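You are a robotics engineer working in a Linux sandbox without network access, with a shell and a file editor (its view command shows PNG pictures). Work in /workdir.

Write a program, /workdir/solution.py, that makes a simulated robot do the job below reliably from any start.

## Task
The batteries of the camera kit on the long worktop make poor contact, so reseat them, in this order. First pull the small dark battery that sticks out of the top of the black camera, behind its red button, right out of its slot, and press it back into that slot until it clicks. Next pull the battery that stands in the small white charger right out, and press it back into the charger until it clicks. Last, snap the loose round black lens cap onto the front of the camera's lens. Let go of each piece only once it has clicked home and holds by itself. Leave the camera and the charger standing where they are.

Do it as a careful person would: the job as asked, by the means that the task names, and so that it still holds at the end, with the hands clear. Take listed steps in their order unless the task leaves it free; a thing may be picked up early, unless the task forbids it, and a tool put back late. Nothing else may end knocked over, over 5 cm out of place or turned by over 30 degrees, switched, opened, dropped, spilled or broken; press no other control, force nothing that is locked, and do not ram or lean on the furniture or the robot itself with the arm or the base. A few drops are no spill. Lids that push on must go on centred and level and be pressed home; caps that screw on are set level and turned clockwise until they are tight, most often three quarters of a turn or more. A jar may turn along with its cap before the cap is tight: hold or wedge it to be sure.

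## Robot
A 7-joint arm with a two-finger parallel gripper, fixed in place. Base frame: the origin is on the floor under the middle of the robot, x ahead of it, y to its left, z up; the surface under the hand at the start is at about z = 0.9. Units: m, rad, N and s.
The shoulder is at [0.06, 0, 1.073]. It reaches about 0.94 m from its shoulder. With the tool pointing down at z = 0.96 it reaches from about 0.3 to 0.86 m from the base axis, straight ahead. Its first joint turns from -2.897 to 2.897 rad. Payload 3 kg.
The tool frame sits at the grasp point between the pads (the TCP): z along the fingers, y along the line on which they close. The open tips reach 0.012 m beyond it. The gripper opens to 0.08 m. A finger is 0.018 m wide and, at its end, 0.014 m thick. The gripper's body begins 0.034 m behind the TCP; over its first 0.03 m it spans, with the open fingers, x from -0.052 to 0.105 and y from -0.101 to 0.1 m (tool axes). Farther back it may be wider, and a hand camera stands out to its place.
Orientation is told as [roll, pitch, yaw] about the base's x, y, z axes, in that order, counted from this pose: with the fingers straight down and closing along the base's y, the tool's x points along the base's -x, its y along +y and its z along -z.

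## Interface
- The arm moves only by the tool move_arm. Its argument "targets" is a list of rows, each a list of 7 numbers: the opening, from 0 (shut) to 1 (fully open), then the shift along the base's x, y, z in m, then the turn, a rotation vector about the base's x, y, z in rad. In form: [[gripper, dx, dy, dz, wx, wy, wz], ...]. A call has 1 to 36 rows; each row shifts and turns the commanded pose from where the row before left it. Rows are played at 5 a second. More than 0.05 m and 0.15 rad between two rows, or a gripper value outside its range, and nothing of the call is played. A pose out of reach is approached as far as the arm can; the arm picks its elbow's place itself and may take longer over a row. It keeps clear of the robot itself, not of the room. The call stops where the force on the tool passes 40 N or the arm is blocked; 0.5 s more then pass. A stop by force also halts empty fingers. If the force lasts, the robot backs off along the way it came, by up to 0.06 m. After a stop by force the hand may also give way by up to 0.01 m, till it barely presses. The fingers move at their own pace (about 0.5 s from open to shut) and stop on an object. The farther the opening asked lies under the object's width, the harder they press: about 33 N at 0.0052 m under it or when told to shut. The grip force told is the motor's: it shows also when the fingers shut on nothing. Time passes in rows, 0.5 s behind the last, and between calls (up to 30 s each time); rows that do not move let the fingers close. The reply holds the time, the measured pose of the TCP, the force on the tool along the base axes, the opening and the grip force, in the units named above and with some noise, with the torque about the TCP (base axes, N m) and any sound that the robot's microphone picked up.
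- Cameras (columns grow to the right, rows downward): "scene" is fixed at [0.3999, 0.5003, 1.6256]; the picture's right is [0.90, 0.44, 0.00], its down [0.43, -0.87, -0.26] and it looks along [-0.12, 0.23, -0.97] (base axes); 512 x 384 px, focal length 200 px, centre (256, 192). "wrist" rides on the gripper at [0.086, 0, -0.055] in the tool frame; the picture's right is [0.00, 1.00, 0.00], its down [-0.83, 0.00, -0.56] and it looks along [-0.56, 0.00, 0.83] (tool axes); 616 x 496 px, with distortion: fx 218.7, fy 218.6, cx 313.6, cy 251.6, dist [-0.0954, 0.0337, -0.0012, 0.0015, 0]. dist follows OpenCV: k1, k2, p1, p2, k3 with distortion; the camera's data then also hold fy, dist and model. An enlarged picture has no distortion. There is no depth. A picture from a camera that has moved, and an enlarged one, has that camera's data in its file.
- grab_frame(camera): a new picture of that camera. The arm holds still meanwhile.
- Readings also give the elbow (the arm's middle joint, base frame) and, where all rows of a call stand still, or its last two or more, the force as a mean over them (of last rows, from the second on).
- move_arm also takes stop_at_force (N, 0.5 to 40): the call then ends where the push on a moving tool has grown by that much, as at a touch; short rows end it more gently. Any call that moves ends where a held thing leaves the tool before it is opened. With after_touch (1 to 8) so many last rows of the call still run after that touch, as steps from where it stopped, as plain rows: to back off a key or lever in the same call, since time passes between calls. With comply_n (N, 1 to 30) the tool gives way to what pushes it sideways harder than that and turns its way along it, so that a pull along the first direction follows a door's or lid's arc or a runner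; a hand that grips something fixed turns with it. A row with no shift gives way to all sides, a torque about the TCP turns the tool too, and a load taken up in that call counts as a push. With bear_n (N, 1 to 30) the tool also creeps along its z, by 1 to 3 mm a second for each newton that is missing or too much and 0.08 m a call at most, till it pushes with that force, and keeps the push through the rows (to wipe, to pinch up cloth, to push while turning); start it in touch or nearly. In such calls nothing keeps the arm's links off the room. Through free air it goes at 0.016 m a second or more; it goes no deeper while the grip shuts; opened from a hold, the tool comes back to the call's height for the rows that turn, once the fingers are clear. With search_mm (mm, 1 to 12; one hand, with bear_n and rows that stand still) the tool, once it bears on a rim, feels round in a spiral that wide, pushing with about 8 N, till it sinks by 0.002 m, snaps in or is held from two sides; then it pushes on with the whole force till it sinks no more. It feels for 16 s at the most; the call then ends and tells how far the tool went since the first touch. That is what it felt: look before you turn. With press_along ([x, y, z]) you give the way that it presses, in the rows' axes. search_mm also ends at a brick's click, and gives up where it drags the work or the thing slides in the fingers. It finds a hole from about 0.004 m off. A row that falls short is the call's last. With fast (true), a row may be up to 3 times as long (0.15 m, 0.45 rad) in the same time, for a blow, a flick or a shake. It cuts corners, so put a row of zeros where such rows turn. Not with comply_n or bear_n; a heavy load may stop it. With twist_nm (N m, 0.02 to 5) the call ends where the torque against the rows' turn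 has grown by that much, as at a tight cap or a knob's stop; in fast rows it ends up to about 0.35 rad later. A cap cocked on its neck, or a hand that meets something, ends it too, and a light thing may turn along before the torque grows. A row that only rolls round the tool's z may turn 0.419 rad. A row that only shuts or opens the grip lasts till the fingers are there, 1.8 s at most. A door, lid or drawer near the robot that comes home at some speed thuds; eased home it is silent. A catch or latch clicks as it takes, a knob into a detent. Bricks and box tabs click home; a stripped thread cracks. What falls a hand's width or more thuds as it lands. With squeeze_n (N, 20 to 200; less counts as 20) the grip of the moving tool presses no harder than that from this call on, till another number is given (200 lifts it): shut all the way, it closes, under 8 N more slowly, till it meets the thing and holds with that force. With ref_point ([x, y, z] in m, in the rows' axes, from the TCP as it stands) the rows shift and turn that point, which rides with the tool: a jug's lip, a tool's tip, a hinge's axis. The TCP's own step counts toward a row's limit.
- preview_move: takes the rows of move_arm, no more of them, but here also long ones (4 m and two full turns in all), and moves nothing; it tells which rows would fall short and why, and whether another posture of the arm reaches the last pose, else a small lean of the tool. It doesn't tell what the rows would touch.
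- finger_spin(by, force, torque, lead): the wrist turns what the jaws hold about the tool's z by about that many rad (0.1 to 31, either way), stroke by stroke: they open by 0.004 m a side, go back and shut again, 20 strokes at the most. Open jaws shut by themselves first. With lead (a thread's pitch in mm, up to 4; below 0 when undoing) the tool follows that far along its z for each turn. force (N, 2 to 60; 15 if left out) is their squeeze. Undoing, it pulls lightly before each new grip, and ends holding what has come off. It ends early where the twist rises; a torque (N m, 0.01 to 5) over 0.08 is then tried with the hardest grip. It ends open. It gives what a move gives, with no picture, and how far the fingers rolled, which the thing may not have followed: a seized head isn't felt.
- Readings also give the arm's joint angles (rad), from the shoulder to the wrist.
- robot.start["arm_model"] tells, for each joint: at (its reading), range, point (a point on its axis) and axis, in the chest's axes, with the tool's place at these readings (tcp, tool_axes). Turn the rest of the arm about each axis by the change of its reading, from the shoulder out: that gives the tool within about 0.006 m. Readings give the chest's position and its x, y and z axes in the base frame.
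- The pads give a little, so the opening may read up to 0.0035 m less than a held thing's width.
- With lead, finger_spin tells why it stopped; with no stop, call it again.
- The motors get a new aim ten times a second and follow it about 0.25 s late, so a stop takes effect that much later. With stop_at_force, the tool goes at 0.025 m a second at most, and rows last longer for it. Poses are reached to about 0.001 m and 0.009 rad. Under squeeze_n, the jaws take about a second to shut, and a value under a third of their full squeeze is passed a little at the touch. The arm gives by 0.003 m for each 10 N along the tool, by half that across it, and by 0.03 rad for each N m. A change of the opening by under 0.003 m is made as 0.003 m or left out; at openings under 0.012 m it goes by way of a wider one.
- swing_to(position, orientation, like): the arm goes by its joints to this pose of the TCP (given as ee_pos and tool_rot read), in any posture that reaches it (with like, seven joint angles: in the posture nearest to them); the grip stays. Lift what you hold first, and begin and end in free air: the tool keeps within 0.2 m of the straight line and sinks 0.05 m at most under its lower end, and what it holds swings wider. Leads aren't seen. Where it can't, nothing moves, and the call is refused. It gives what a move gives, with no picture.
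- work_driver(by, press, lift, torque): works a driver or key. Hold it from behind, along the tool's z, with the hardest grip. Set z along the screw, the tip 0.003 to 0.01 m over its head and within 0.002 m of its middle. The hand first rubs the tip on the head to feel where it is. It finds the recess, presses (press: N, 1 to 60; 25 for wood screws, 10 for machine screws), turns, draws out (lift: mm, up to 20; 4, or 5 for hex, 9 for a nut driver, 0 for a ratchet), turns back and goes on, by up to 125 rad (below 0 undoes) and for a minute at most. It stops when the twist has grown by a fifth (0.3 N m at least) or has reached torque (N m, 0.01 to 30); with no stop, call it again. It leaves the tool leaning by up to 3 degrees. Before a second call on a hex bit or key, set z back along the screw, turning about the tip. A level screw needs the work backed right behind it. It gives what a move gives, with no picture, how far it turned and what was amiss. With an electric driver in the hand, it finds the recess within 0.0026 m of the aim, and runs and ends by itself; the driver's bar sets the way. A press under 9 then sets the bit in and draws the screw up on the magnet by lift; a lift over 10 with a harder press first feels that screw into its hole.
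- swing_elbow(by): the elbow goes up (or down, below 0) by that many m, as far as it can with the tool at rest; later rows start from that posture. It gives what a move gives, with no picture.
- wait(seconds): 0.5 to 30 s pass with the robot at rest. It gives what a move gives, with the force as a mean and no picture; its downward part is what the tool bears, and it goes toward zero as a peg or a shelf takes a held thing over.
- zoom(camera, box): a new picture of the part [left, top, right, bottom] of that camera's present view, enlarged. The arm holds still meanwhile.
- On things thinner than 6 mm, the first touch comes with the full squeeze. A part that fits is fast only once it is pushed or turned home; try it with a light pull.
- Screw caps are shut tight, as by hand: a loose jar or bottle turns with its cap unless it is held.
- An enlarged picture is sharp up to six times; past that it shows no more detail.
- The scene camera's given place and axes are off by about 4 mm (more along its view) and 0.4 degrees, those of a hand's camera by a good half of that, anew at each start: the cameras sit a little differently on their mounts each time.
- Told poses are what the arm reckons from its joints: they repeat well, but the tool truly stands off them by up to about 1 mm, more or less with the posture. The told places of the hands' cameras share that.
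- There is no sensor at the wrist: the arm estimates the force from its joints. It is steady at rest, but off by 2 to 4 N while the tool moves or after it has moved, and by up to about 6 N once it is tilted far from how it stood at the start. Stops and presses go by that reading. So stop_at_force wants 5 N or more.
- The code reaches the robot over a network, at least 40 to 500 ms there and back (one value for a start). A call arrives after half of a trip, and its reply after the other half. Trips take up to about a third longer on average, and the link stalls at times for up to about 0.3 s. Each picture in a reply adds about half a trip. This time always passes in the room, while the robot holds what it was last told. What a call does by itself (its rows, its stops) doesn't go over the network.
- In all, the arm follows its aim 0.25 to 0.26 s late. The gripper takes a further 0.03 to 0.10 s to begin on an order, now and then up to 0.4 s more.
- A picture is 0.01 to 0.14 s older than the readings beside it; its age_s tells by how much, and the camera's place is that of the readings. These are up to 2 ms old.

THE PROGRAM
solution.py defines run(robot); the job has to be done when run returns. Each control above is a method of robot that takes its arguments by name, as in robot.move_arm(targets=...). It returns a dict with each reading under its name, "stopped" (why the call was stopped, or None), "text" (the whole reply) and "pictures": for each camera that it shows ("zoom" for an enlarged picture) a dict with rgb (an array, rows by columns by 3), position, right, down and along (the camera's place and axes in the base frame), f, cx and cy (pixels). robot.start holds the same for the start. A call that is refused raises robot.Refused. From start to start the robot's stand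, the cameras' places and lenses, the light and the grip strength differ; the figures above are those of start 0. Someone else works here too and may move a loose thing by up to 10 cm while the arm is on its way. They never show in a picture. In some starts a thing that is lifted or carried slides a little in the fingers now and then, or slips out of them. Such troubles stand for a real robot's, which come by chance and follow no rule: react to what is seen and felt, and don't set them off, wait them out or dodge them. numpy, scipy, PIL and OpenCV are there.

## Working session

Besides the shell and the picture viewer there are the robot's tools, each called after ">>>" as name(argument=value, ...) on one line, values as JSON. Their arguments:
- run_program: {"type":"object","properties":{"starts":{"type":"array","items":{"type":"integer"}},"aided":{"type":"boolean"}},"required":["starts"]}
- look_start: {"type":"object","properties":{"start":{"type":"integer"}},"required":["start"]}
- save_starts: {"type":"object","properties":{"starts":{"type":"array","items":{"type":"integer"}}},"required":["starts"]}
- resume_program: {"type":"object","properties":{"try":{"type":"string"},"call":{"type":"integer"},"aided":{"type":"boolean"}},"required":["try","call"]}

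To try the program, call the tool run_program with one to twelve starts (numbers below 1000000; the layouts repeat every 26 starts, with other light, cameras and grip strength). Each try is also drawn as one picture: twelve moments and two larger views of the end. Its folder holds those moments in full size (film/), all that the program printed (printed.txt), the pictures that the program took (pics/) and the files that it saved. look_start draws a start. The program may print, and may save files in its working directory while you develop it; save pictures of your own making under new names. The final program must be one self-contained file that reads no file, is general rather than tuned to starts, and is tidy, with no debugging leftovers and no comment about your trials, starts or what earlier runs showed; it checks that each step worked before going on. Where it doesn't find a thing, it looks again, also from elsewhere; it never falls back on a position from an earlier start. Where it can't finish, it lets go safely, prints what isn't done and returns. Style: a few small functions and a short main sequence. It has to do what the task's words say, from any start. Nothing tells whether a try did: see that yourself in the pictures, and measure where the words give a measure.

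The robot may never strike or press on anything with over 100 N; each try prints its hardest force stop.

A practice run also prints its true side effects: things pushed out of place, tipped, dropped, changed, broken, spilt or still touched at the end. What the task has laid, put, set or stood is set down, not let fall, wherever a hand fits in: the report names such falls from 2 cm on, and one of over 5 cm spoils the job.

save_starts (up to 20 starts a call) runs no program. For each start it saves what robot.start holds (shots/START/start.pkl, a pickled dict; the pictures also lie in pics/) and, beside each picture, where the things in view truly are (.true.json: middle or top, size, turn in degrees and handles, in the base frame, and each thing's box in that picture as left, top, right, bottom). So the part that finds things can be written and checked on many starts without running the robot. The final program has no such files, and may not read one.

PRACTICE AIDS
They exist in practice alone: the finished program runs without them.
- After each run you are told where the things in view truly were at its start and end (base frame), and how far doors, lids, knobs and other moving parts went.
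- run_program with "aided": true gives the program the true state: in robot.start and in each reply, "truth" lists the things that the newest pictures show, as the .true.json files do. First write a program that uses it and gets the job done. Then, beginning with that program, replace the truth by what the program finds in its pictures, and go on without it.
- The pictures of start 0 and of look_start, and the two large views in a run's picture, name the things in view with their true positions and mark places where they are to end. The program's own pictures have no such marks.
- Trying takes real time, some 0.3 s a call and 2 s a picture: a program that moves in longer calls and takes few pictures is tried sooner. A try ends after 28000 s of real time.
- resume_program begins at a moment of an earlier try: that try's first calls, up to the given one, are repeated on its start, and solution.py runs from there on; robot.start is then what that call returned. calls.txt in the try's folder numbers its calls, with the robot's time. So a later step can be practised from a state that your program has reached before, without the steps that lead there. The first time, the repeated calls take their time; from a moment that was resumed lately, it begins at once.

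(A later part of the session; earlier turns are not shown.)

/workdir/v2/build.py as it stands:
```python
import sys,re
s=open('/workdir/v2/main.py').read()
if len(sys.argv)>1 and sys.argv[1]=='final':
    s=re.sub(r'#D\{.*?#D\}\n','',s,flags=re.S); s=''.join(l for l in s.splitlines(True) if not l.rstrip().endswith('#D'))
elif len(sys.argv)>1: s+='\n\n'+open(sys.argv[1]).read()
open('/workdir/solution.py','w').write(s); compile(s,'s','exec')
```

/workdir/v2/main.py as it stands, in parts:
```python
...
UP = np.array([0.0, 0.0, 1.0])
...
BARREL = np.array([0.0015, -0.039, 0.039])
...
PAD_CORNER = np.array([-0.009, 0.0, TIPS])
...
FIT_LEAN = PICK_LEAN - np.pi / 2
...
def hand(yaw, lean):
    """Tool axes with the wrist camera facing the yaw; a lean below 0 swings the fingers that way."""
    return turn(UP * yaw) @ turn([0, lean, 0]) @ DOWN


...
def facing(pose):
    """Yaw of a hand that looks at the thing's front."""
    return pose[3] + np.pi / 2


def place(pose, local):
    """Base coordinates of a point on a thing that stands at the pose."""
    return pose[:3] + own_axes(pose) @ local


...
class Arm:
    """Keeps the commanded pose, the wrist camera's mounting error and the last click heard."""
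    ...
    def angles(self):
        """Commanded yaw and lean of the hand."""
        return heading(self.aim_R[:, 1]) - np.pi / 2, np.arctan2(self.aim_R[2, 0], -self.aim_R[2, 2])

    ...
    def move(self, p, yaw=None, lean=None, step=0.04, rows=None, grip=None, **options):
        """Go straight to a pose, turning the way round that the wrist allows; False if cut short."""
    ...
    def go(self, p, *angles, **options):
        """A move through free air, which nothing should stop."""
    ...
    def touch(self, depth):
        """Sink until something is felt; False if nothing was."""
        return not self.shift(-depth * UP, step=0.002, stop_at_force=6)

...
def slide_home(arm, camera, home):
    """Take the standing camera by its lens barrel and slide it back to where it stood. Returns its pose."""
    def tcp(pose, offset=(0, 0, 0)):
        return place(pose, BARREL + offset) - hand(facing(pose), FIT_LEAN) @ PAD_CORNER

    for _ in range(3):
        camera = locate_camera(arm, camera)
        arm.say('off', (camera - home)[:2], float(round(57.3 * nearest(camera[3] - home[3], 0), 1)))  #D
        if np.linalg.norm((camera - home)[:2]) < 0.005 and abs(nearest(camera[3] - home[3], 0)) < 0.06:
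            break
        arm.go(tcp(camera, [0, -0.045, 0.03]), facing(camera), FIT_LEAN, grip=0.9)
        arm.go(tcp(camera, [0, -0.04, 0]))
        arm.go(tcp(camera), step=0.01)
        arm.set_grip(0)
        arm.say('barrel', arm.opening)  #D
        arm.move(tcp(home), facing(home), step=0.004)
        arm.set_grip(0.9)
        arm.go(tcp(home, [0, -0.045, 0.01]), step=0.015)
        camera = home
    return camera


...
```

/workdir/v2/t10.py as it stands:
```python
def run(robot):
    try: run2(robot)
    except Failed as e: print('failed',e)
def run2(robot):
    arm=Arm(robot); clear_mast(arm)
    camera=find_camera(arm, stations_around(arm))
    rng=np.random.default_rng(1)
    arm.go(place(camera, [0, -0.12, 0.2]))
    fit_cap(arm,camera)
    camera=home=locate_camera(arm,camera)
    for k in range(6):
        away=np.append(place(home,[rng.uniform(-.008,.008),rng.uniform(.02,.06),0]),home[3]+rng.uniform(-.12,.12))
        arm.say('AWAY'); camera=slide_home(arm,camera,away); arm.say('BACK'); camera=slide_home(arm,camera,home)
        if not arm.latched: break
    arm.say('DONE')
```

>>> run_program(starts=[69,68,0,63], aided=true)

```text
start 69: the program ran to its end; ended at 251 s after 179 calls; force stops 0; side effects: none; picture: runs/077_start69/film.png
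truly, at the start (base frame, m): camera middle [0.31, 0.726, 0.948], turned 0.0 degrees; battery charger middle [0.1, 0.776, 0.921], turned 0.0 degrees; lens focus ring middle [0.312, 0.682, 0.937], turned to 0.0 degrees (shut 0.0, open 90.0); shutter button middle [0.258, 0.699, 0.973], slid to -0.0 (shut 0.0, open 0.002); camera power button middle [0.258, 0.722, 0.973], slid to -0.0 (shut 0.0, open 0.002); camera battery middle [0.261, 0.749, 0.962], turned 0.0 degrees; mode dial middle [0.354, 0.737, 0.978], turned to 0.0 degrees (shut 0.0, open 200.0); spare battery middle [0.1, 0.782, 0.947], turned 0.0 degrees; lens cap middle [0.5, 0.55, 0.905], turned 0.0 degrees
truly, at the end (base frame, m): camera middle [0.31, 0.728, 0.948], turned -1.0 degrees; battery charger middle [0.1, 0.776, 0.921], turned 0.0 degrees; lens focus ring middle [0.311, 0.684, 0.937], turned to 0.2 degrees (shut 0.0, open 90.0); shutter button middle [0.257, 0.702, 0.973], slid to -0.0 (shut 0.0, open 0.002); lens cap middle [0.31, 0.662, 0.937], turned -1.0 degrees; camera power button middle [0.258, 0.725, 0.973], slid to -0.0 (shut 0.0, open 0.002); mode dial middle [0.354, 0.738, 0.978], turned to 0.0 degrees (shut 0.0, open 200.0); camera battery middle [0.261, 0.752, 0.962], turned -1.0 degrees; spare battery middle [0.1, 0.782, 0.947], turned 0.0 degrees; top drawer middle [0.368, 0.578, 0.769], slid to 0.0 (shut 0.0, open 0.475); teaspoon middle [0.58, 0.66, 0.907], turned 10.0 degrees; battery charger cord middle [0.119, 0.95, 0.935]; jar of chickpeas middle [0.214, 0.999, 1.342], turned 17.0 degrees
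truly, parts that move: lens focus ring turns from 0 (shut) to 90 (open) degrees: 0 at the start, 0 to 0.9 on the way, 0.2 at the end; shutter button slides from 0 (shut) to 2 (open) mm: -0 at the start, -0 to -0 on the way, -0 at the end; camera power button slides from 0 (shut) to 2 (open) mm: -0 at the start, -0 to -0 on the way, -0 at the end; mode dial turns from 0 (shut) to 200 (open) degrees: 0 at the start, 0 to 0 on the way, 0 at the end; top drawer slides from 0 (shut) to 475 (open) mm: 0 at the start, 0 to 0 on the way, 0 at the end; kettle lid turns from 0 (shut) to 82 (open) degrees: -0 at the start, -0 to -0 on the way, -0 at the end; second drawer slides from 0 (shut) to 475 (open) mm: 0 at the start, 0 to 0 on the way, 0 at the end; kettle switch turns from 0 (shut) to 14 (open) degrees: 0 at the start, 0 to 0 on the way, 0 at the end

start 68: the program ran to its end; ended at 167 s after 107 calls; force stops 1, the hardest at 40 N; side effects: none; picture: runs/077_start68/film.png
truly, at the start (base frame, m): camera middle [0.676, -0.36, 0.948], turned -90.0 degrees; battery charger middle [0.726, -0.15, 0.921], turned -90.0 degrees; lens focus ring middle [0.632, -0.362, 0.937], turned to 0.0 degrees (shut 0.0, open 90.0); shutter button middle [0.649, -0.308, 0.973], slid to -0.0 (shut 0.0, open 0.002); spare battery middle [0.732, -0.15, 0.947], turned -90.0 degrees; camera battery middle [0.699, -0.311, 0.962], turned -90.0 degrees
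truly, at the end (base frame, m): camera middle [0.718, -0.367, 0.948], turned -91.0 degrees; battery charger middle [0.726, -0.15, 0.921], turned -90.0 degrees; lens focus ring middle [0.674, -0.368, 0.937], turned to 1.5 degrees (shut 0.0, open 90.0); lens cap middle [0.652, -0.368, 0.937], turned -91.0 degrees; shutter button middle [0.692, -0.315, 0.973], slid to -0.0 (shut 0.0, open 0.002); camera power button middle [0.715, -0.315, 0.973], slid to -0.0 (shut 0.0, open 0.002); mode dial middle [0.728, -0.412, 0.978], turned to 0.0 degrees (shut 0.0, open 200.0); camera battery middle [0.742, -0.319, 0.962], turned -91.0 degrees; top drawer middle [0.528, -0.418, 0.769], slid to 0.0 (shut 0.0, open 0.475); spare battery middle [0.732, -0.15, 0.947], turned -90.0 degrees; teaspoon middle [0.61, -0.63, 0.907], turned -80.0 degrees; battery charger cord middle [0.9, -0.169, 0.935]; second drawer middle [0.528, -0.418, 0.628], slid to 0.0 (shut 0.0, open 0.475); kettle base cord middle [0.948, -0.632, 0.93]; battery charger plug middle [1.001, -0.18, 1.07], turned -90.0 degrees; kettle base plug middle [1.001, -0.57, 1.07], turned -90.0 degrees
truly, parts that move: lens focus ring turns from 0 (shut) to 90 (open) degrees: 0 at the start, 0 to 1.6 on the way, 1.5 at the end; shutter button slides from 0 (shut) to 2 (open) mm: -0 at the start, -0 to -0 on the way, -0 at the end; mode dial turns from 0 (shut) to 200 (open) degrees: 0 at the start, 0 to 0 on the way, 0 at the end; top drawer slides from 0 (shut) to 475 (open) mm: 0 at the start, 0 to 0 on the way, 0 at the end; camera power button slides from 0 (shut) to 2 (open) mm: -0 at the start, -0 to -0 on the way, -0 at the end; kettle lid turns from 0 (shut) to 82 (open) degrees: -0 at the start, -0 to -0 on the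 way, -0 at the end; second drawer slides from 0 (shut) to 475 (open) mm: 0 at the start, 0 to 0 on the way, 0 at the end; kettle switch turns from 0 (shut) to 14 (open) degrees: 0 at the start, 0 to 0 on the way, 0 at the end
failed the way is blocked

start 0: the program ran to its end; ended at 227 s after 179 calls; force stops 0; side effects: none; picture: runs/077_start0/film.png
truly, at the start (base frame, m): camera middle [0.36, 0.626, 0.948], turned 0.0 degrees; battery charger middle [0.15, 0.676, 0.921], turned 0.0 degrees; lens focus ring middle [0.362, 0.582, 0.937], turned to 0.0 degrees (shut 0.0, open 90.0); shutter button middle [0.308, 0.599, 0.973], slid to -0.0 (shut 0.0, open 0.002); camera power button middle [0.308, 0.622, 0.973], slid to -0.0 (shut 0.0, open 0.002); camera battery middle [0.311, 0.649, 0.962], turned 0.0 degrees; mode dial middle [0.404, 0.637, 0.978], turned to 0.0 degrees (shut 0.0, open 200.0); spare battery middle [0.15, 0.682, 0.947], turned 0.0 degrees
truly, at the end (base frame, m): camera middle [0.359, 0.629, 0.948], turned -1.0 degrees; battery charger middle [0.15, 0.676, 0.921], turned 0.0 degrees; lens focus ring middle [0.36, 0.585, 0.937], turned to 0.1 degrees (shut 0.0, open 90.0); shutter button middle [0.306, 0.604, 0.973], slid to -0.0 (shut 0.0, open 0.002); lens cap middle [0.359, 0.564, 0.937], turned -1.0 degrees; camera power button middle [0.307, 0.627, 0.973], slid to -0.0 (shut 0.0, open 0.002); mode dial middle [0.403, 0.639, 0.978], turned to 0.0 degrees (shut 0.0, open 200.0); camera battery middle [0.31, 0.654, 0.962], turned -1.0 degrees; spare battery middle [0.15, 0.682, 0.947], turned 0.0 degrees; teaspoon middle [0.63, 0.56, 0.907], turned 10.0 degrees; battery charger cord middle [0.169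, 0.85, 0.935]; jar of chickpeas middle [0.264, 0.899, 1.342], turned 17.0 degrees
truly, parts that move: lens focus ring turns from 0 (shut) to 90 (open) degrees: 0 at the start, 0 to 0.7 on the way, 0.1 at the end; shutter button slides from 0 (shut) to 2 (open) mm: -0 at the start, -0 to -0 on the way, -0 at the end; camera power button slides from 0 (shut) to 2 (open) mm: -0 at the start, -0 to -0 on the way, -0 at the end; mode dial turns from 0 (shut) to 200 (open) degrees: 0 at the start, 0 to 0 on the way, 0 at the end; top drawer slides from 0 (shut) to 475 (open) mm: 0 at the start, 0 to 0 on the way, 0 at the end; kettle lid turns from 0 (shut) to 82 (open) degrees: -0 at the start, -0 to -0 on the way, -0 at the end; kettle switch turns from 0 (shut) to 14 (open) degrees: 0 at the start, 0 to 0 on the way, 0 at the end

start 63: the program ran to its end; ended at 61 s after 52 calls; force stops 1, the hardest at 40 N; side effects: camera is still touched; picture: runs/077_start63/film.png
truly, at the start (base frame, m): camera middle [0.31, 0.676, 0.948], turned 0.0 degrees; battery charger middle [0.1, 0.726, 0.921], turned 0.0 degrees; lens focus ring middle [0.312, 0.632, 0.937], turned to 0.0 degrees (shut 0.0, open 90.0); lens cap middle [0.5, 0.5, 0.905], turned 0.0 degrees
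truly, at the end (base frame, m): camera middle [0.309, 0.679, 0.948], turned -1.0 degrees; battery charger middle [0.1, 0.726, 0.921], turned 0.0 degrees; lens focus ring middle [0.311, 0.635, 0.937], turned to 0.6 degrees (shut 0.0, open 90.0); lens cap middle [0.31, 0.614, 0.937], turned -1.0 degrees; shutter button middle [0.257, 0.653, 0.973], slid to -0.0 (shut 0.0, open 0.002); camera power button middle [0.257, 0.676, 0.973], slid to -0.0 (shut 0.0, open 0.002); mode dial middle [0.354, 0.69, 0.978], turned to 0.0 degrees (shut 0.0, open 200.0); camera battery middle [0.261, 0.704, 0.962], turned -1.0 degrees; top drawer middle [0.368, 0.528, 0.769], slid to 0.0 (shut 0.0, open 0.475); spare battery middle [0.1, 0.732, 0.947], turned 0.0 degrees; second drawer middle [0.368, 0.528, 0.628], slid to 0.0 (shut 0.0, open 0.475); battery charger cord middle [0.119, 0.9, 0.935]; kettle base cord middle [0.582, 0.948, 0.93]; kettle base plug middle [0.52, 1.001, 1.07], turned 0.0 degrees
truly, parts that move: lens focus ring turns from 0 (shut) to 90 (open) degrees: 0 at the start, 0 to 1.1 on the way, 0.6 at the end; shutter button slides from 0 (shut) to 2 (open) mm: -0 at the start, -0 to -0 on the way, -0 at the end; camera power button slides from 0 (shut) to 2 (open) mm: -0 at the start, -0 to -0 on the way, -0 at the end; mode dial turns from 0 (shut) to 200 (open) degrees: 0 at the start, 0 to 0 on the way, 0 at the end; top drawer slides from 0 (shut) to 475 (open) mm: 0 at the start, 0 to 0 on the way, 0 at the end; kettle lid turns from 0 (shut) to 82 (open) degrees: -0 at the start, -0 to -0 on the way, -0 at the end; second drawer slides from 0 (shut) to 475 (open) mm: 0 at the start, 0 to 0 on the way, 0 at the end; kettle switch turns from 0 (shut) to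 14 (open) degrees: 0 at the start, 0 to 0 on the way, 0 at the end
failed the way is blocked
```

```bash
cd /workdir/v2; for d in ../runs/077_start*; do echo $d; sed -E 's/^[0-9]+s #[0-9]+ //; s/lens 3 .*//; s/barrel 0.0/b/; s/off //' $d/log.txt | grep -v -E '^(survey|examine|$)' | tr '\n' ';' | cut -c1-1600; echo; done
```

```text
../runs/077_start0
capgrip [550.0, 449.7, 900.0] True 130.0 0.0575;inhand [1.6, -1.0, 0.5];[tap_on:snap] tap True [0.1, 18.6, -1.7] [1.1, -2.1, -3.1];on [1.8, -0.9, -0.0] True;[-0.8, 20.8] 0.6;b591;[-0.3, 1.1] -0.1;AWAY;[-0.2, -57.9] 4.9;b591;[-0.2, 2.6] -0.6;BACK;[-0.2, 60.7] -5.6;b591;[-1.0, 2.2] -1.0;AWAY;[-8.0, -30.3] 0.2;b591;[-1.2, 2.4] -0.9;BACK;[6.1, 34.8] -1.9;b591;[-0.9, 2.8] -1.3;AWAY;[-6.2, -33.5] -2.0;b594;[0.3, 1.6] -2.0;BACK;[5.2, 37.9] -1.3;b594;[-0.7, 1.8] -1.2;AWAY;[7.2, -48.7] -1.8;b591;[-1.6, 2.8] -0.7;BACK;[-9.1, 52.8] -0.1;b594;[-0.9, 1.8] -1.3;AWAY;[2.1, -49.5] 1.5;b594;[-2.1, 2.3] -0.9;BACK;[-4.6, 53.6] -3.5;b594;[-1.2, 3.9] -1.3;AWAY;[-0.1, -21.7] 0.1;b594;[-1.4, 2.0] -0.9;BACK;[-2.1, 27.3] -2.2;b594;[-0.9, 2.7] -1.4;DONE;

../runs/077_start63
capgrip [499.1, 499.7, 900.0] True 130.0 0.0574;inhand [0.6, 0.1, 0.5];[tap_on:snap] tap True [-0.1, 18.2, -1.6] [-0.5, -1.3, -1.4];on [1.0, 1.4, -0.0] True;[-2.3, 20.6] -0.1;b592;[-0.3, 3.2] -0.8;AWAY;[-1.0, -58.3] 4.9;

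../runs/077_start68
capgrip [501.0, -549.4, 900.0] True 130.0 0.0572;inhand [0.4, -0.0, -0.6];[tap_on:snap] tap True [0.3, 20.1, -2.1] [1.1, 0.1, -0.4];on [1.0, 0.7, -0.0] True;[21.7, 1.5] -0.2;b592;[2.9, -1.0] -0.8;AWAY;[-58.0, 0.9] 5.0;b592;[3.6, 0.7] -0.5;BACK;[61.5, -0.7] -5.4;b592;[3.5, -0.7] -1.2;AWAY;[-28.8, 7.1] -0.0;b592;[3.6, -1.1] -1.1;BACK;[35.8, -8.6] -2.1;b592;[2.6, -0.2] -1.3;AWAY;[-33.7, 5.3] -1.9;b592;[2.1, -0.4] -1.0;BACK;[38.6, -6.2] -0.3;

../runs/077_start69
capgrip [498.6, 550.9, 900.0] True 130.0 0.0574;inhand [3.3, -0.5, 0.9];[tap_on:snap] tap True [0.4, 19.8, -2.0] [-0.8, 3.3, -1.3];on [3.5, 0.3, 0.0] True;[-1.4, 20.9] 0.6;b591;[-0.2, 0.8] -0.2;AWAY;[0.1, -58.1] 4.9;b591;[0.2, 0.8] -0.1;BACK;[0.1, 58.9] -5.0;b591;[0.4, 2.0] -0.3;AWAY;[-6.6, -30.5] 0.8;b588;[-0.3, 1.4] -0.4;BACK;[6.7, 34.0] -1.5;b588;[-0.3, 1.4] -0.6;AWAY;[-5.6, -35.3] -1.3;b588;[0.1, 1.3] -0.5;BACK;[5.3, 37.8] 0.2;b588;[-0.0, -0.3] -0.0;AWAY;[7.7, -50.4] -0.6;b588;[0.5, 0.8] 0.3;BACK;[-7.4, 50.8] 0.7;b588;[-0.1, 1.6] -0.2;AWAY;[2.9, -49.9] 2.5;b588;[0.5, -0.1] -0.0;BACK;[-2.6, 51.6] -2.9;b588;[-0.4, 0.6] -0.7;AWAY;[0.6, -24.8] 0.7;b588;[-0.8, -0.2] -0.6;BACK;[-1.6, 25.3] -1.8;b588;[-0.5, 1.5] -1.0;DONE;
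```

```bash
cd /workdir/v2; tail -7 ../runs/077_start63/calls.txt; tail -4 ../runs/077_start68/calls.txt; tail -3 ../runs/077_start63/log.txt;  tail -3 ../runs/077_start68/log.txt; cat > t11.py <<'E'
def run(robot):
    print(robot.start['text'][:900])
E
python build.py t11.py
```

```text
46 56.1 s move_arm
47 56.2 s zoom
48 57.0 s move_arm
49 57.1 s zoom
50 58.5 s move_arm
51 59.3 s move_arm
52 60.9 s move_arm
104 161.7 s zoom
105 163.6 s move_arm
106 164.8 s move_arm
107 166.8 s move_arm
56s #13 AWAY
57s #14 lens 3 -0.2 err[ 0.2 -0.7]/0.2
57s #14 off [-1.0, -58.3] 4.9
160s #23 BACK
161s #24 lens 3 -0.3 err[-0.6  1.5]/-0.2
161s #24 off [38.6, -6.2] -0.3
```

View /workdir/runs/077_start63/film.png

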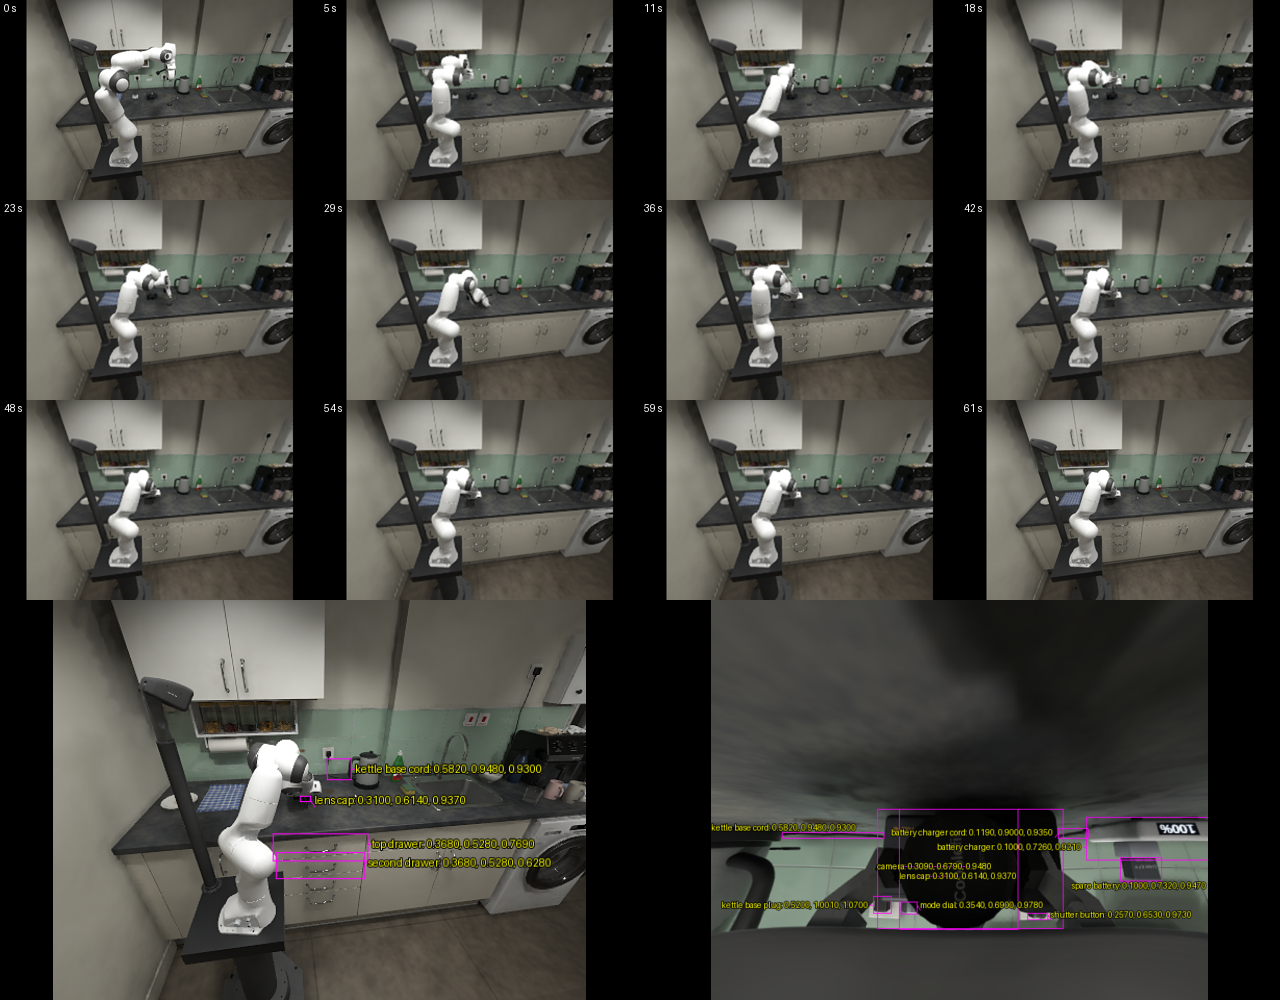

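```bash
cd /workdir/v2; cat > t11.py <<'E'
def run(robot):
    arm=Arm(robot); arm.grip=0.9
    camera=np.r_[0.309,0.679,0.9,np.radians(-0.8)]
    tcp=lambda o: place(camera,BARREL+o)-hand(facing(camera),FIT_LEAN)@PAD_CORNER
    print(np.round(1000*(arm.p-tcp([0,0,0])),1),arm.state['force'],arm.state['joint angles'],arm.angles())
    for y in (-0.03,-0.02,-0.015,-0.01,-0.006,-0.003,0):
        ok=arm.move(tcp([0,y,0]),facing(camera),FIT_LEAN,rows=2)
        print(y,np.round(1000*(arm.p-tcp([0,0,0])),1),arm.state['force'],arm.state['moment'],arm.state['stopped'],arm.state['joint angles'])
        if not ok: break
E
python build.py t11.py
```

```text
(no output)
```

>>> resume_program(try="077_start63", call=51, aided=true)

```text
start 63: the program ran to its end; ended at 66 s after 8 calls; force stops 0; side effects: camera is still touched; picture: runs/078_start63/film.png
truly, at the start (base frame, m): camera middle [0.31, 0.676, 0.948], turned 0.0 degrees; battery charger middle [0.1, 0.726, 0.921], turned 0.0 degrees; lens focus ring middle [0.312, 0.632, 0.937], turned to 0.0 degrees (shut 0.0, open 90.0); lens cap middle [0.5, 0.5, 0.905], turned 0.0 degrees
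truly, at the end (base frame, m): camera middle [0.31, 0.68, 0.948], turned -1.0 degrees; battery charger middle [0.1, 0.726, 0.921], turned 0.0 degrees; lens cap middle [0.31, 0.614, 0.937], turned -1.0 degrees; shutter button middle [0.257, 0.654, 0.973], slid to -0.0 (shut 0.0, open 0.002); mode dial middle [0.354, 0.69, 0.978], turned to 0.0 degrees (shut 0.0, open 200.0); top drawer middle [0.368, 0.528, 0.769], slid to 0.0 (shut 0.0, open 0.475); spare battery middle [0.1, 0.732, 0.947], turned 0.0 degrees; second drawer middle [0.368, 0.528, 0.628], slid to 0.0 (shut 0.0, open 0.475); battery charger cord middle [0.119, 0.9, 0.935]; kettle base cord middle [0.582, 0.948, 0.93]; kettle base plug middle [0.52, 1.001, 1.07], turned 0.0 degrees
truly, parts that move: lens focus ring turns from 0 (shut) to 90 (open) degrees: 0 at the start, 0 to 1.1 on the way, 0.6 at the end; shutter button slides from 0 (shut) to 2 (open) mm: -0 at the start, -0 to -0 on the way, -0 at the end; camera power button slides from 0 (shut) to 2 (open) mm: -0 at the start, -0 to -0 on the way, -0 at the end; mode dial turns from 0 (shut) to 200 (open) degrees: 0 at the start, 0 to 0 on the way, 0 at the end; top drawer slides from 0 (shut) to 475 (open) mm: 0 at the start, 0 to 0 on the way, 0 at the end; kettle lid turns from 0 (shut) to 82 (open) degrees: -0 at the start, -0 to -0 on the way, -0 at the end; second drawer slides from 0 (shut) to 475 (open) mm: 0 at the start, 0 to 0 on the way, 0 at the end; kettle switch turns from 0 (shut) to 14 (open) degrees: 0 at the start, 0 to 0 on the way, 0 at the end
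[ -1.2 -39.6   0.6] [0.9, 0.3, 1.1] [0.469, 0.443, 0.834, 2.159, 1.18, -0.056, -1.616] (np.float64(1.5523295342021388), np.float64(-0.731003976362391))
-0.03 [  0.6 -30.   -0.7] [-0.2, -1.1, 0.4] [0.46, 0.04, -0.02] None [0.522, 0.45, 0.777, 2.136, 1.133, -0.031, -1.564]
-0.02 [  0.3 -20.2  -1.1] [-0.3, -1.6, -0.6] [0.4, -0.2, 0.04] None [0.574, 0.459, 0.728, 2.112, 1.094, -0.024, -1.518]
-0.015 [  0.2 -15.1  -0.4] [0.2, -1.4, -0.5] [0.26, -0.04, 0.08] None [0.604, 0.461, 0.7, 2.1, 1.073, -0.019, -1.491]
-0.01 [  0.6 -10.3  -0.6] [-0.5, -0.7, -0.4] [0.44, -0.15, 0.07] None [0.628, 0.466, 0.677, 2.086, 1.056, -0.016, -1.47]
-0.006 [ 0.1 -6.5 -0.5] [0.4, -0.7, -0.6] [0.38, -0.25, 0.11] None [0.646, 0.471, 0.661, 2.077, 1.042, -0.012, -1.452]
-0.003 [ 0.3 -3.4 -0.8] [1.3, -0.3, 0.5] [0.11, -0.25, 0.12] None [0.661, 0.475, 0.646, 2.068, 1.03, -0.009, -1.438]
0 [ 0.5 -0.8 -0.5] [-1.2, -2.8, -0.8] [0.56, -0.2, 0.07] None [0.674, 0.476, 0.634, 2.061, 1.021, -0.005, -1.428]
```

```bash
cd /workdir/v2; cat > t11.py <<'E'
def run(robot):
    print(robot.start['text'][:700])
E
python build.py t11.py
```

```text
(no output)
```

>>> resume_program(try="077_start63", call=52, aided=true)

```text
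start 63: the program ran to its end; ended at 61 s after 0 calls; force stops 1, the hardest at 40 N; side effects: camera is still touched; picture: runs/079_start63/film.png
truly, at the start (base frame, m): camera middle [0.31, 0.676, 0.948], turned 0.0 degrees; battery charger middle [0.1, 0.726, 0.921], turned 0.0 degrees; lens focus ring middle [0.312, 0.632, 0.937], turned to 0.0 degrees (shut 0.0, open 90.0); lens cap middle [0.5, 0.5, 0.905], turned 0.0 degrees
truly, at the end (base frame, m): camera middle [0.309, 0.679, 0.948], turned -1.0 degrees; battery charger middle [0.1, 0.726, 0.921], turned 0.0 degrees; lens cap middle [0.31, 0.614, 0.937], turned -1.0 degrees; shutter button middle [0.257, 0.653, 0.973], slid to -0.0 (shut 0.0, open 0.002); mode dial middle [0.354, 0.69, 0.978], turned to 0.0 degrees (shut 0.0, open 200.0); top drawer middle [0.368, 0.528, 0.769], slid to 0.0 (shut 0.0, open 0.475); spare battery middle [0.1, 0.732, 0.947], turned 0.0 degrees; second drawer middle [0.368, 0.528, 0.628], slid to 0.0 (shut 0.0, open 0.475); battery charger cord middle [0.119, 0.9, 0.935]; kettle base cord middle [0.582, 0.948, 0.93]; kettle base plug middle [0.52, 1.001, 1.07], turned 0.0 degrees
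truly, parts that move: lens focus ring turns from 0 (shut) to 90 (open) degrees: 0 at the start, 0 to 0 on the way, 0 at the end; shutter button slides from 0 (shut) to 2 (open) mm: -0 at the start, -0 to -0 on the way, -0 at the end; mode dial turns from 0 (shut) to 200 (open) degrees: 0 at the start, 0 to 0 on the way, 0 at the end; top drawer slides from 0 (shut) to 475 (open) mm: 0 at the start, 0 to 0 on the way, 0 at the end; second drawer slides from 0 (shut) to 475 (open) mm: 0 at the start, 0 to 0 on the way, 0 at the end
clock: 60.9
ee_pos: [0.3088, 0.6234, 0.9415]
tool_rot: [0.002, -0.729, 1.553]
force: [0.3, 0.4, -0.9]
moment: [0.3, -0.16, 0.19]
opening: 0.0722
grasp_force: 0.1
joint angles: [0.679, 0.473, 0.632, 2.066, 1.028, -0.014, -1.428]
elbow: [0.1882, 0.166, 1.3241]
joints allow a turn about the tool's z of: [3.665, -4.189]
chest position: [0.0001, 0.0, 1.073]
chest axes: [[1.0, 0.0, 0.0], [0.0, 1.0, 0.0], [0.0, 0.0, 1.0]]
stops so far: 1, the hardest at 40 N
stopped in row 4: the force on the tool passed its limit at 40 N (the readings are from after the stop); the commanded pose is now the measured one
```

>>> resume_program(try="077_start68", call=107, aided=true)

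```text
start 68: the program ran to its end; ended at 167 s after 0 calls; force stops 1, the hardest at 40 N; side effects: none; picture: runs/080_start68/film.png
truly, at the start (base frame, m): camera middle [0.676, -0.36, 0.948], turned -90.0 degrees; battery charger middle [0.726, -0.15, 0.921], turned -90.0 degrees; lens focus ring middle [0.632, -0.362, 0.937], turned to 0.0 degrees (shut 0.0, open 90.0); shutter button middle [0.649, -0.308, 0.973], slid to -0.0 (shut 0.0, open 0.002); spare battery middle [0.732, -0.15, 0.947], turned -90.0 degrees; camera battery middle [0.699, -0.311, 0.962], turned -90.0 degrees
truly, at the end (base frame, m): camera middle [0.718, -0.367, 0.948], turned -91.0 degrees; battery charger middle [0.726, -0.15, 0.921], turned -90.0 degrees; lens cap middle [0.652, -0.368, 0.937], turned -91.0 degrees; shutter button middle [0.692, -0.315, 0.973], slid to -0.0 (shut 0.0, open 0.002); mode dial middle [0.728, -0.412, 0.978], turned to 0.0 degrees (shut 0.0, open 200.0); camera battery middle [0.742, -0.319, 0.962], turned -91.0 degrees; top drawer middle [0.528, -0.418, 0.769], slid to 0.0 (shut 0.0, open 0.475); spare battery middle [0.732, -0.15, 0.947], turned -90.0 degrees; teaspoon middle [0.61, -0.63, 0.907], turned -80.0 degrees; battery charger cord middle [0.9, -0.169, 0.935]; second drawer middle [0.528, -0.418, 0.628], slid to 0.0 (shut 0.0, open 0.475); kettle base cord middle [0.948, -0.632, 0.93]; battery charger plug middle [1.001, -0.18, 1.07], turned -90.0 degrees; kettle base plug middle [1.001, -0.57, 1.07], turned -90.0 degrees; kettle middle [0.8, -0.777, 1.014], turned 90.0 degrees
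truly, parts that move: lens focus ring turns from 0 (shut) to 90 (open) degrees: 0 at the start, 0 to 1.6 on the way, 1.5 at the end; shutter button slides from 0 (shut) to 2 (open) mm: -0 at the start, -0 to -0 on the way, -0 at the end; mode dial turns from 0 (shut) to 200 (open) degrees: 0 at the start, 0 to 0 on the way, 0 at the end; top drawer slides from 0 (shut) to 475 (open) mm: 0 at the start, 0 to 0 on the way, 0 at the end; kettle lid turns from 0 (shut) to 82 (open) degrees: -0 at the start, -0 to -0 on the way, -0 at the end; second drawer slides from 0 (shut) to 475 (open) mm: 0 at the start, 0 to 0 on the way, 0 at the end; kettle switch turns from 0 (shut) to 14 (open) degrees: 0 at the start, 0 to 0 on the way, 0 at the end
clock: 166.8
ee_pos: [0.6617, -0.3671, 0.9413]
tool_rot: [0.005, -0.732, -0.023]
force: [-0.5, 1.1, -0.3]
moment: [0.23, 0.21, 0.1]
opening: 0.072
grasp_force: 0.0
joint angles: [-0.698, 0.48, 0.187, 1.902, 1.162, 0.293, -1.595]
elbow: [0.237, -0.1281, 1.316]
joints allow a turn about the tool's z of: [3.665, -3.665]
chest position: [-0.0, 0.0, 1.0729]
chest axes: [[1.0, 0.0, 0.0], [0.0, 1.0, 0.0], [0.0, 0.0, 1.0]]
stops so far: 1, the hardest at 40 N
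stopped in row 4: the force on the tool passed its limit at 40 N (the readings are from after the stop); the commanded pose is now the measured one
```

```bash
cd /workdir/v2; cat > t11.py <<'E'
def run(robot):
    arm=Arm(robot); arm.grip=0.9
    arm.go(arm.aim_p+[0,-0.03,0.02]); base=np.array([0.31,0.57,0.9])
    for lean in (FIT_LEAN,-0.68,-0.62,-0.78):
        arm.go(base+0.06*UP,np.pi/2,lean); arm.go(base+0.048*UP)
        arm.touch(0.03); print(round(lean,3),arm.p,arm.state['force'],arm.state['moment'],arm.state['tool_rot'])
    arm.go(base+0.06*UP)
E
python build.py t11.py
```

```text
(no output)
```

>>> resume_program(try="077_start63", call=51, aided=true)

```text
start 63: the program ran to its end; ended at 81 s after 15 calls; force stops 0; side effects: none; picture: runs/081_start63/film.png
truly, at the start (base frame, m): camera middle [0.31, 0.676, 0.948], turned 0.0 degrees; battery charger middle [0.1, 0.726, 0.921], turned 0.0 degrees; lens focus ring middle [0.312, 0.632, 0.937], turned to 0.0 degrees (shut 0.0, open 90.0); lens cap middle [0.5, 0.5, 0.905], turned 0.0 degrees
truly, at the end (base frame, m): camera middle [0.309, 0.679, 0.948], turned -1.0 degrees; battery charger middle [0.1, 0.726, 0.921], turned 0.0 degrees; lens cap middle [0.311, 0.613, 0.937], turned -1.0 degrees; shutter button middle [0.257, 0.653, 0.973], slid to -0.0 (shut 0.0, open 0.002); mode dial middle [0.354, 0.69, 0.978], turned to 0.0 degrees (shut 0.0, open 200.0); camera battery middle [0.261, 0.703, 0.962], turned -1.0 degrees; top drawer middle [0.368, 0.528, 0.769], slid to 0.0 (shut 0.0, open 0.475); spare battery middle [0.1, 0.732, 0.947], turned 0.0 degrees; teaspoon middle [0.58, 0.61, 0.907], turned 10.0 degrees; second drawer middle [0.368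, 0.528, 0.628], slid to 0.0 (shut 0.0, open 0.475); battery charger cord middle [0.119, 0.9, 0.935]
truly, parts that move: lens focus ring turns from 0 (shut) to 90 (open) degrees: 0 at the start, 0 to 0 on the way, 0 at the end; shutter button slides from 0 (shut) to 2 (open) mm: -0 at the start, -0 to -0 on the way, -0 at the end; mode dial turns from 0 (shut) to 200 (open) degrees: 0 at the start, 0 to 0 on the way, 0 at the end; top drawer slides from 0 (shut) to 475 (open) mm: 0 at the start, 0 to 0 on the way, 0 at the end; second drawer slides from 0 (shut) to 475 (open) mm: 0 at the start, 0 to 0 on the way, 0 at the end; third drawer slides from 0 (shut) to 475 (open) mm: 0 at the start, 0 to 0 on the way, 0 at the end
-0.733 [0.3105 0.5695 0.9268] [1.6, -0.1, 0.4] [0.1, -0.12, 0.09] [0.007, -0.726, 1.562]
-0.68 [0.309  0.5698 0.9215] [-3.3, -2.0, 6.3] [-0.31, 0.07, -0.16] [-0.002, -0.677, 1.575]
-0.62 [0.3106 0.5701 0.918 ] [-0.1, 0.1, 1.3] [0.2, -0.07, 0.08] [-0.003, -0.632, 1.576]
-0.78 [0.3098 0.5704 0.9323] [1.7, 0.0, 2.7] [0.02, -0.17, 0.23] [-0.004, -0.78, 1.578]
```

```bash
cd /workdir/v2; sed -i 's/^BARREL = .*/BARREL = np.array([0.0015, -0.0435, 0.039])/; s/arm.go(tcp(camera), step=0.01)/arm.go(tcp(camera), step=0.006)/' main.py; python build.py t10.py
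```

```text
(no output)
```

>>> run_program(starts=[68,63,6,46,48], aided=true)

```text
start 68: the program ran to its end; ended at 132 s after 81 calls; force stops 0; side effects: none; picture: runs/082_start68/film.png
truly, at the start (base frame, m): camera middle [0.676, -0.36, 0.948], turned -90.0 degrees; battery charger middle [0.726, -0.15, 0.921], turned -90.0 degrees; lens focus ring middle [0.632, -0.362, 0.937], turned to 0.0 degrees (shut 0.0, open 90.0); shutter button middle [0.649, -0.308, 0.973], slid to -0.0 (shut 0.0, open 0.002); spare battery middle [0.732, -0.15, 0.947], turned -90.0 degrees; camera battery middle [0.699, -0.311, 0.962], turned -90.0 degrees
truly, at the end (base frame, m): camera middle [0.677, -0.361, 0.948], turned -89.0 degrees; battery charger middle [0.726, -0.15, 0.921], turned -90.0 degrees; lens focus ring middle [0.633, -0.363, 0.937], turned to 2.3 degrees (shut 0.0, open 90.0); shutter button middle [0.649, -0.309, 0.973], slid to -0.0 (shut 0.0, open 0.002); camera power button middle [0.672, -0.309, 0.973], slid to -0.0 (shut 0.0, open 0.002); mode dial middle [0.688, -0.404, 0.978], turned to 0.0 degrees (shut 0.0, open 200.0); lens cap middle [0.611, -0.363, 0.929], turned -86.0 degrees; camera battery middle [0.7, -0.311, 0.962], turned -89.0 degrees; spare battery middle [0.732, -0.15, 0.947], turned -90.0 degrees; top drawer middle [0.528, -0.418, 0.769], slid to 0.0 (shut 0.0, open 0.475); teaspoon middle [0.61, -0.63, 0.907], turned -80.0 degrees; battery charger cord middle [0.9, -0.169, 0.935]; jar of chickpeas middle [0.949, -0.264, 1.342], turned -73.0 degrees
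truly, parts that move: lens focus ring turns from 0 (shut) to 90 (open) degrees: 0 at the start, 0 to 2.4 on the way, 2.3 at the end; shutter button slides from 0 (shut) to 2 (open) mm: -0 at the start, -0 to -0 on the way, -0 at the end; mode dial turns from 0 (shut) to 200 (open) degrees: 0 at the start, 0 to 0 on the way, 0 at the end; top drawer slides from 0 (shut) to 475 (open) mm: 0 at the start, 0 to 0 on the way, 0 at the end; camera power button slides from 0 (shut) to 2 (open) mm: -0 at the start, -0 to -0 on the way, -0 at the end; kettle lid turns from 0 (shut) to 82 (open) degrees: -0 at the start, -0 to -0 on the way, -0 at the end; second drawer slides from 0 (shut) to 475 (open) mm: 0 at the start, 0 to 0 on the way, 0 at the end; kettle switch turns from 0 (shut) to 14 (open) degrees: 0 at the start, 0 to 0 on the way, 0 at the end

start 63: the program ran to its end; ended at 224 s after 179 calls; force stops 0; side effects: none; picture: runs/082_start63/film.png
truly, at the start (base frame, m): camera middle [0.31, 0.676, 0.948], turned 0.0 degrees; battery charger middle [0.1, 0.726, 0.921], turned 0.0 degrees; lens focus ring middle [0.312, 0.632, 0.937], turned to 0.0 degrees (shut 0.0, open 90.0); lens cap middle [0.5, 0.5, 0.905], turned 0.0 degrees
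truly, at the end (base frame, m): camera middle [0.309, 0.676, 0.948], turned -1.0 degrees; battery charger middle [0.1, 0.726, 0.921], turned 0.0 degrees; lens focus ring middle [0.31, 0.632, 0.937], turned to 0.0 degrees (shut 0.0, open 90.0); shutter button middle [0.256, 0.65, 0.973], slid to -0.0 (shut 0.0, open 0.002); lens cap middle [0.31, 0.61, 0.937], turned -1.0 degrees; camera power button middle [0.257, 0.673, 0.973], slid to -0.0 (shut 0.0, open 0.002); mode dial middle [0.353, 0.686, 0.978], turned to 0.0 degrees (shut 0.0, open 200.0); camera battery middle [0.26, 0.7, 0.962], turned -1.0 degrees; spare battery middle [0.1, 0.732, 0.947], turned 0.0 degrees; top drawer middle [0.368, 0.528, 0.769], slid to 0.0 (shut 0.0, open 0.475); teaspoon middle [0.58, 0.61, 0.907], turned 10.0 degrees; battery charger cord middle [0.119, 0.9, 0.935]; jar of chickpeas middle [0.214, 0.949, 1.342], turned 17.0 degrees
truly, parts that move: lens focus ring turns from 0 (shut) to 90 (open) degrees: 0 at the start, 0 to 0.9 on the way, 0 at the end; shutter button slides from 0 (shut) to 2 (open) mm: -0 at the start, -0 to -0 on the way, -0 at the end; camera power button slides from 0 (shut) to 2 (open) mm: -0 at the start, -0 to -0 on the way, -0 at the end; mode dial turns from 0 (shut) to 200 (open) degrees: 0 at the start, 0 to 0 on the way, 0 at the end; top drawer slides from 0 (shut) to 475 (open) mm: 0 at the start, 0 to 0 on the way, 0 at the end; kettle lid turns from 0 (shut) to 82 (open) degrees: -0 at the start, -0 to -0 on the way, -0 at the end; second drawer slides from 0 (shut) to 475 (open) mm: 0 at the start, 0 to 0 on the way, 0 at the end; third drawer slides from 0 (shut) to 475 (open) mm: 0 at the start, 0 to 0 on the way, 0 at the end

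start 6: the program ran to its end; ended at 102 s after 69 calls; force stops 0; side effects: none; picture: runs/082_start6/film.png
truly, at the start (base frame, m): camera middle [0.31, 0.726, 0.948], turned 0.0 degrees; battery charger middle [0.1, 0.776, 0.921], turned 0.0 degrees; lens focus ring middle [0.312, 0.682, 0.937], turned to 0.0 degrees (shut 0.0, open 90.0)
truly, at the end (base frame, m): camera middle [0.309, 0.727, 0.948], turned -1.0 degrees; battery charger middle [0.1, 0.776, 0.921], turned 0.0 degrees; lens focus ring middle [0.311, 0.683, 0.937], turned to 0.1 degrees (shut 0.0, open 90.0); shutter button middle [0.257, 0.7, 0.973], slid to -0.0 (shut 0.0, open 0.002); camera power button middle [0.257, 0.723, 0.973], slid to -0.0 (shut 0.0, open 0.002); mode dial middle [0.353, 0.737, 0.978], turned to 0.0 degrees (shut 0.0, open 200.0); camera battery middle [0.26, 0.751, 0.962], turned -1.0 degrees; lens cap middle [0.309, 0.637, 0.905], turned -63.0 degrees; spare battery middle [0.1, 0.782, 0.947], turned 0.0 degrees; top drawer middle [0.368, 0.578, 0.769], slid to 0.0 (shut 0.0, open 0.475); teaspoon middle [0.58, 0.66, 0.907], turned 10.0 degrees; battery charger cord middle [0.119, 0.95, 0.935]; jar of chickpeas middle [0.214, 0.999, 1.342], turned 17.0 degrees
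truly, parts that move: lens focus ring turns from 0 (shut) to 90 (open) degrees: 0 at the start, 0 to 1 on the way, 0.1 at the end; shutter button slides from 0 (shut) to 2 (open) mm: -0 at the start, -0 to -0 on the way, -0 at the end; mode dial turns from 0 (shut) to 200 (open) degrees: 0 at the start, 0 to 0 on the way, 0 at the end; top drawer slides from 0 (shut) to 475 (open) mm: 0 at the start, 0 to 0 on the way, 0 at the end; camera power button slides from 0 (shut) to 2 (open) mm: -0 at the start, -0 to -0 on the way, -0 at the end; kettle lid turns from 0 (shut) to 82 (open) degrees: -0 at the start, -0 to -0 on the way, -0 at the end; second drawer slides from 0 (shut) to 475 (open) mm: 0 at the start, 0 to 0 on the way, 0 at the end; kettle switch turns from 0 (shut) to 14 (open) degrees: 0 at the start, 0 to 0 on the way, 0 at the end

start 46: the program ran to its end; ended at 248 s after 186 calls; force stops 0; side effects: none; picture: runs/082_start46/film.png
truly, at the start (base frame, m): camera middle [0.31, 0.676, 0.948], turned 0.0 degrees; battery charger middle [0.1, 0.726, 0.921], turned 0.0 degrees; lens focus ring middle [0.312, 0.632, 0.937], turned to 0.0 degrees (shut 0.0, open 90.0); shutter button middle [0.258, 0.649, 0.973], slid to -0.0 (shut 0.0, open 0.002); camera power button middle [0.258, 0.672, 0.973], slid to -0.0 (shut 0.0, open 0.002); mode dial middle [0.354, 0.687, 0.978], turned to 0.0 degrees (shut 0.0, open 200.0); camera battery middle [0.261, 0.699, 0.962], turned 0.0 degrees; lens cap middle [0.5, 0.5, 0.905], turned 0.0 degrees
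truly, at the end (base frame, m): camera middle [0.311, 0.677, 0.948], turned 1.0 degrees; battery charger middle [0.1, 0.726, 0.921], turned 0.0 degrees; lens focus ring middle [0.313, 0.633, 0.937], turned to 8.5 degrees (shut 0.0, open 90.0); shutter button middle [0.259, 0.649, 0.973], slid to -0.0 (shut 0.0, open 0.002); camera power button middle [0.259, 0.672, 0.973], slid to -0.0 (shut 0.0, open 0.002); mode dial middle [0.355, 0.689, 0.978], turned to 0.0 degrees (shut 0.0, open 200.0); lens cap middle [0.314, 0.611, 0.929], turned 180.0 degrees; camera battery middle [0.261, 0.7, 0.962], turned 1.0 degrees; spare battery middle [0.1, 0.732, 0.947], turned 0.0 degrees; top drawer middle [0.368, 0.528, 0.769], slid to 0.0 (shut 0.0, open 0.475); teaspoon middle [0.58, 0.61, 0.907], turned 10.0 degrees; battery charger cord middle [0.119, 0.9, 0.935]; jar of chickpeas middle [0.214, 0.949, 1.342], turned 17.0 degrees
truly, parts that move: lens focus ring turns from 0 (shut) to 90 (open) degrees: 0 at the start, 0 to 8.8 on the way, 8.5 at the end; shutter button slides from 0 (shut) to 2 (open) mm: -0 at the start, -0 to -0 on the way, -0 at the end; camera power button slides from 0 (shut) to 2 (open) mm: -0 at the start, -0 to -0 on the way, -0 at the end; mode dial turns from 0 (shut) to 200 (open) degrees: 0 at the start, 0 to 0 on the way, 0 at the end; top drawer slides from 0 (shut) to 475 (open) mm: 0 at the start, 0 to 0 on the way, 0 at the end; kettle lid turns from 0 (shut) to 82 (open) degrees: -0 at the start, -0 to -0 on the way, -0 at the end; second drawer slides from 0 (shut) to 475 (open) mm: 0 at the start, 0 to 0 on the way, 0 at the end; kettle switch turns from 0 (shut) to 14 (open) degrees: 0 at the start, 0 to 0 on the way, 0 at the end

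start 48: the program ran to its end; ended at 173 s after 135 calls; force stops 0; side effects: none; picture: runs/082_start48/film.png
truly, at the start (base frame, m): camera middle [0.31, 0.676, 0.948], turned 0.0 degrees; battery charger middle [0.1, 0.726, 0.921], turned 0.0 degrees; lens focus ring middle [0.312, 0.632, 0.937], turned to 0.0 degrees (shut 0.0, open 90.0); shutter button middle [0.258, 0.649, 0.973], slid to -0.0 (shut 0.0, open 0.002); camera power button middle [0.258, 0.672, 0.973], slid to -0.0 (shut 0.0, open 0.002)
truly, at the end (base frame, m): camera middle [0.311, 0.678, 0.948], turned 0.0 degrees; battery charger middle [0.1, 0.726, 0.921], turned 0.0 degrees; lens focus ring middle [0.313, 0.634, 0.937], turned to 3.2 degrees (shut 0.0, open 90.0); shutter button middle [0.259, 0.651, 0.973], slid to -0.0 (shut 0.0, open 0.002); camera power button middle [0.259, 0.674, 0.973], slid to -0.0 (shut 0.0, open 0.002); mode dial middle [0.354, 0.689, 0.978], turned to 0.0 degrees (shut 0.0, open 200.0); camera battery middle [0.261, 0.701, 0.962], turned 0.0 degrees; lens cap middle [0.315, 0.576, 0.904], turned 90.0 degrees; spare battery middle [0.1, 0.732, 0.947], turned 0.0 degrees; top drawer middle [0.368, 0.528, 0.769], slid to 0.0 (shut 0.0, open 0.475); teaspoon middle [0.58, 0.61, 0.907], turned 10.0 degrees; battery charger cord middle [0.119, 0.9, 0.935]; jar of chickpeas middle [0.214, 0.949, 1.342], turned 17.0 degrees
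truly, parts that move: lens focus ring turns from 0 (shut) to 90 (open) degrees: 0 at the start, 0 to 3.2 on the way, 3.2 at the end; shutter button slides from 0 (shut) to 2 (open) mm: -0 at the start, -0 to -0 on the way, -0 at the end; camera power button slides from 0 (shut) to 2 (open) mm: -0 at the start, -0 to -0 on the way, -0 at the end; mode dial turns from 0 (shut) to 200 (open) degrees: 0 at the start, 0 to 0 on the way, 0 at the end; top drawer slides from 0 (shut) to 475 (open) mm: 0 at the start, 0 to 0 on the way, 0 at the end; kettle lid turns from 0 (shut) to 82 (open) degrees: -0 at the start, -0 to -0 on the way, -0 at the end; second drawer slides from 0 (shut) to 475 (open) mm: 0 at the start, 0 to 0 on the way, 0 at the end; kettle switch turns from 0 (shut) to 14 (open) degrees: 0 at the start, 0 to 0 on the way, 0 at the end
```

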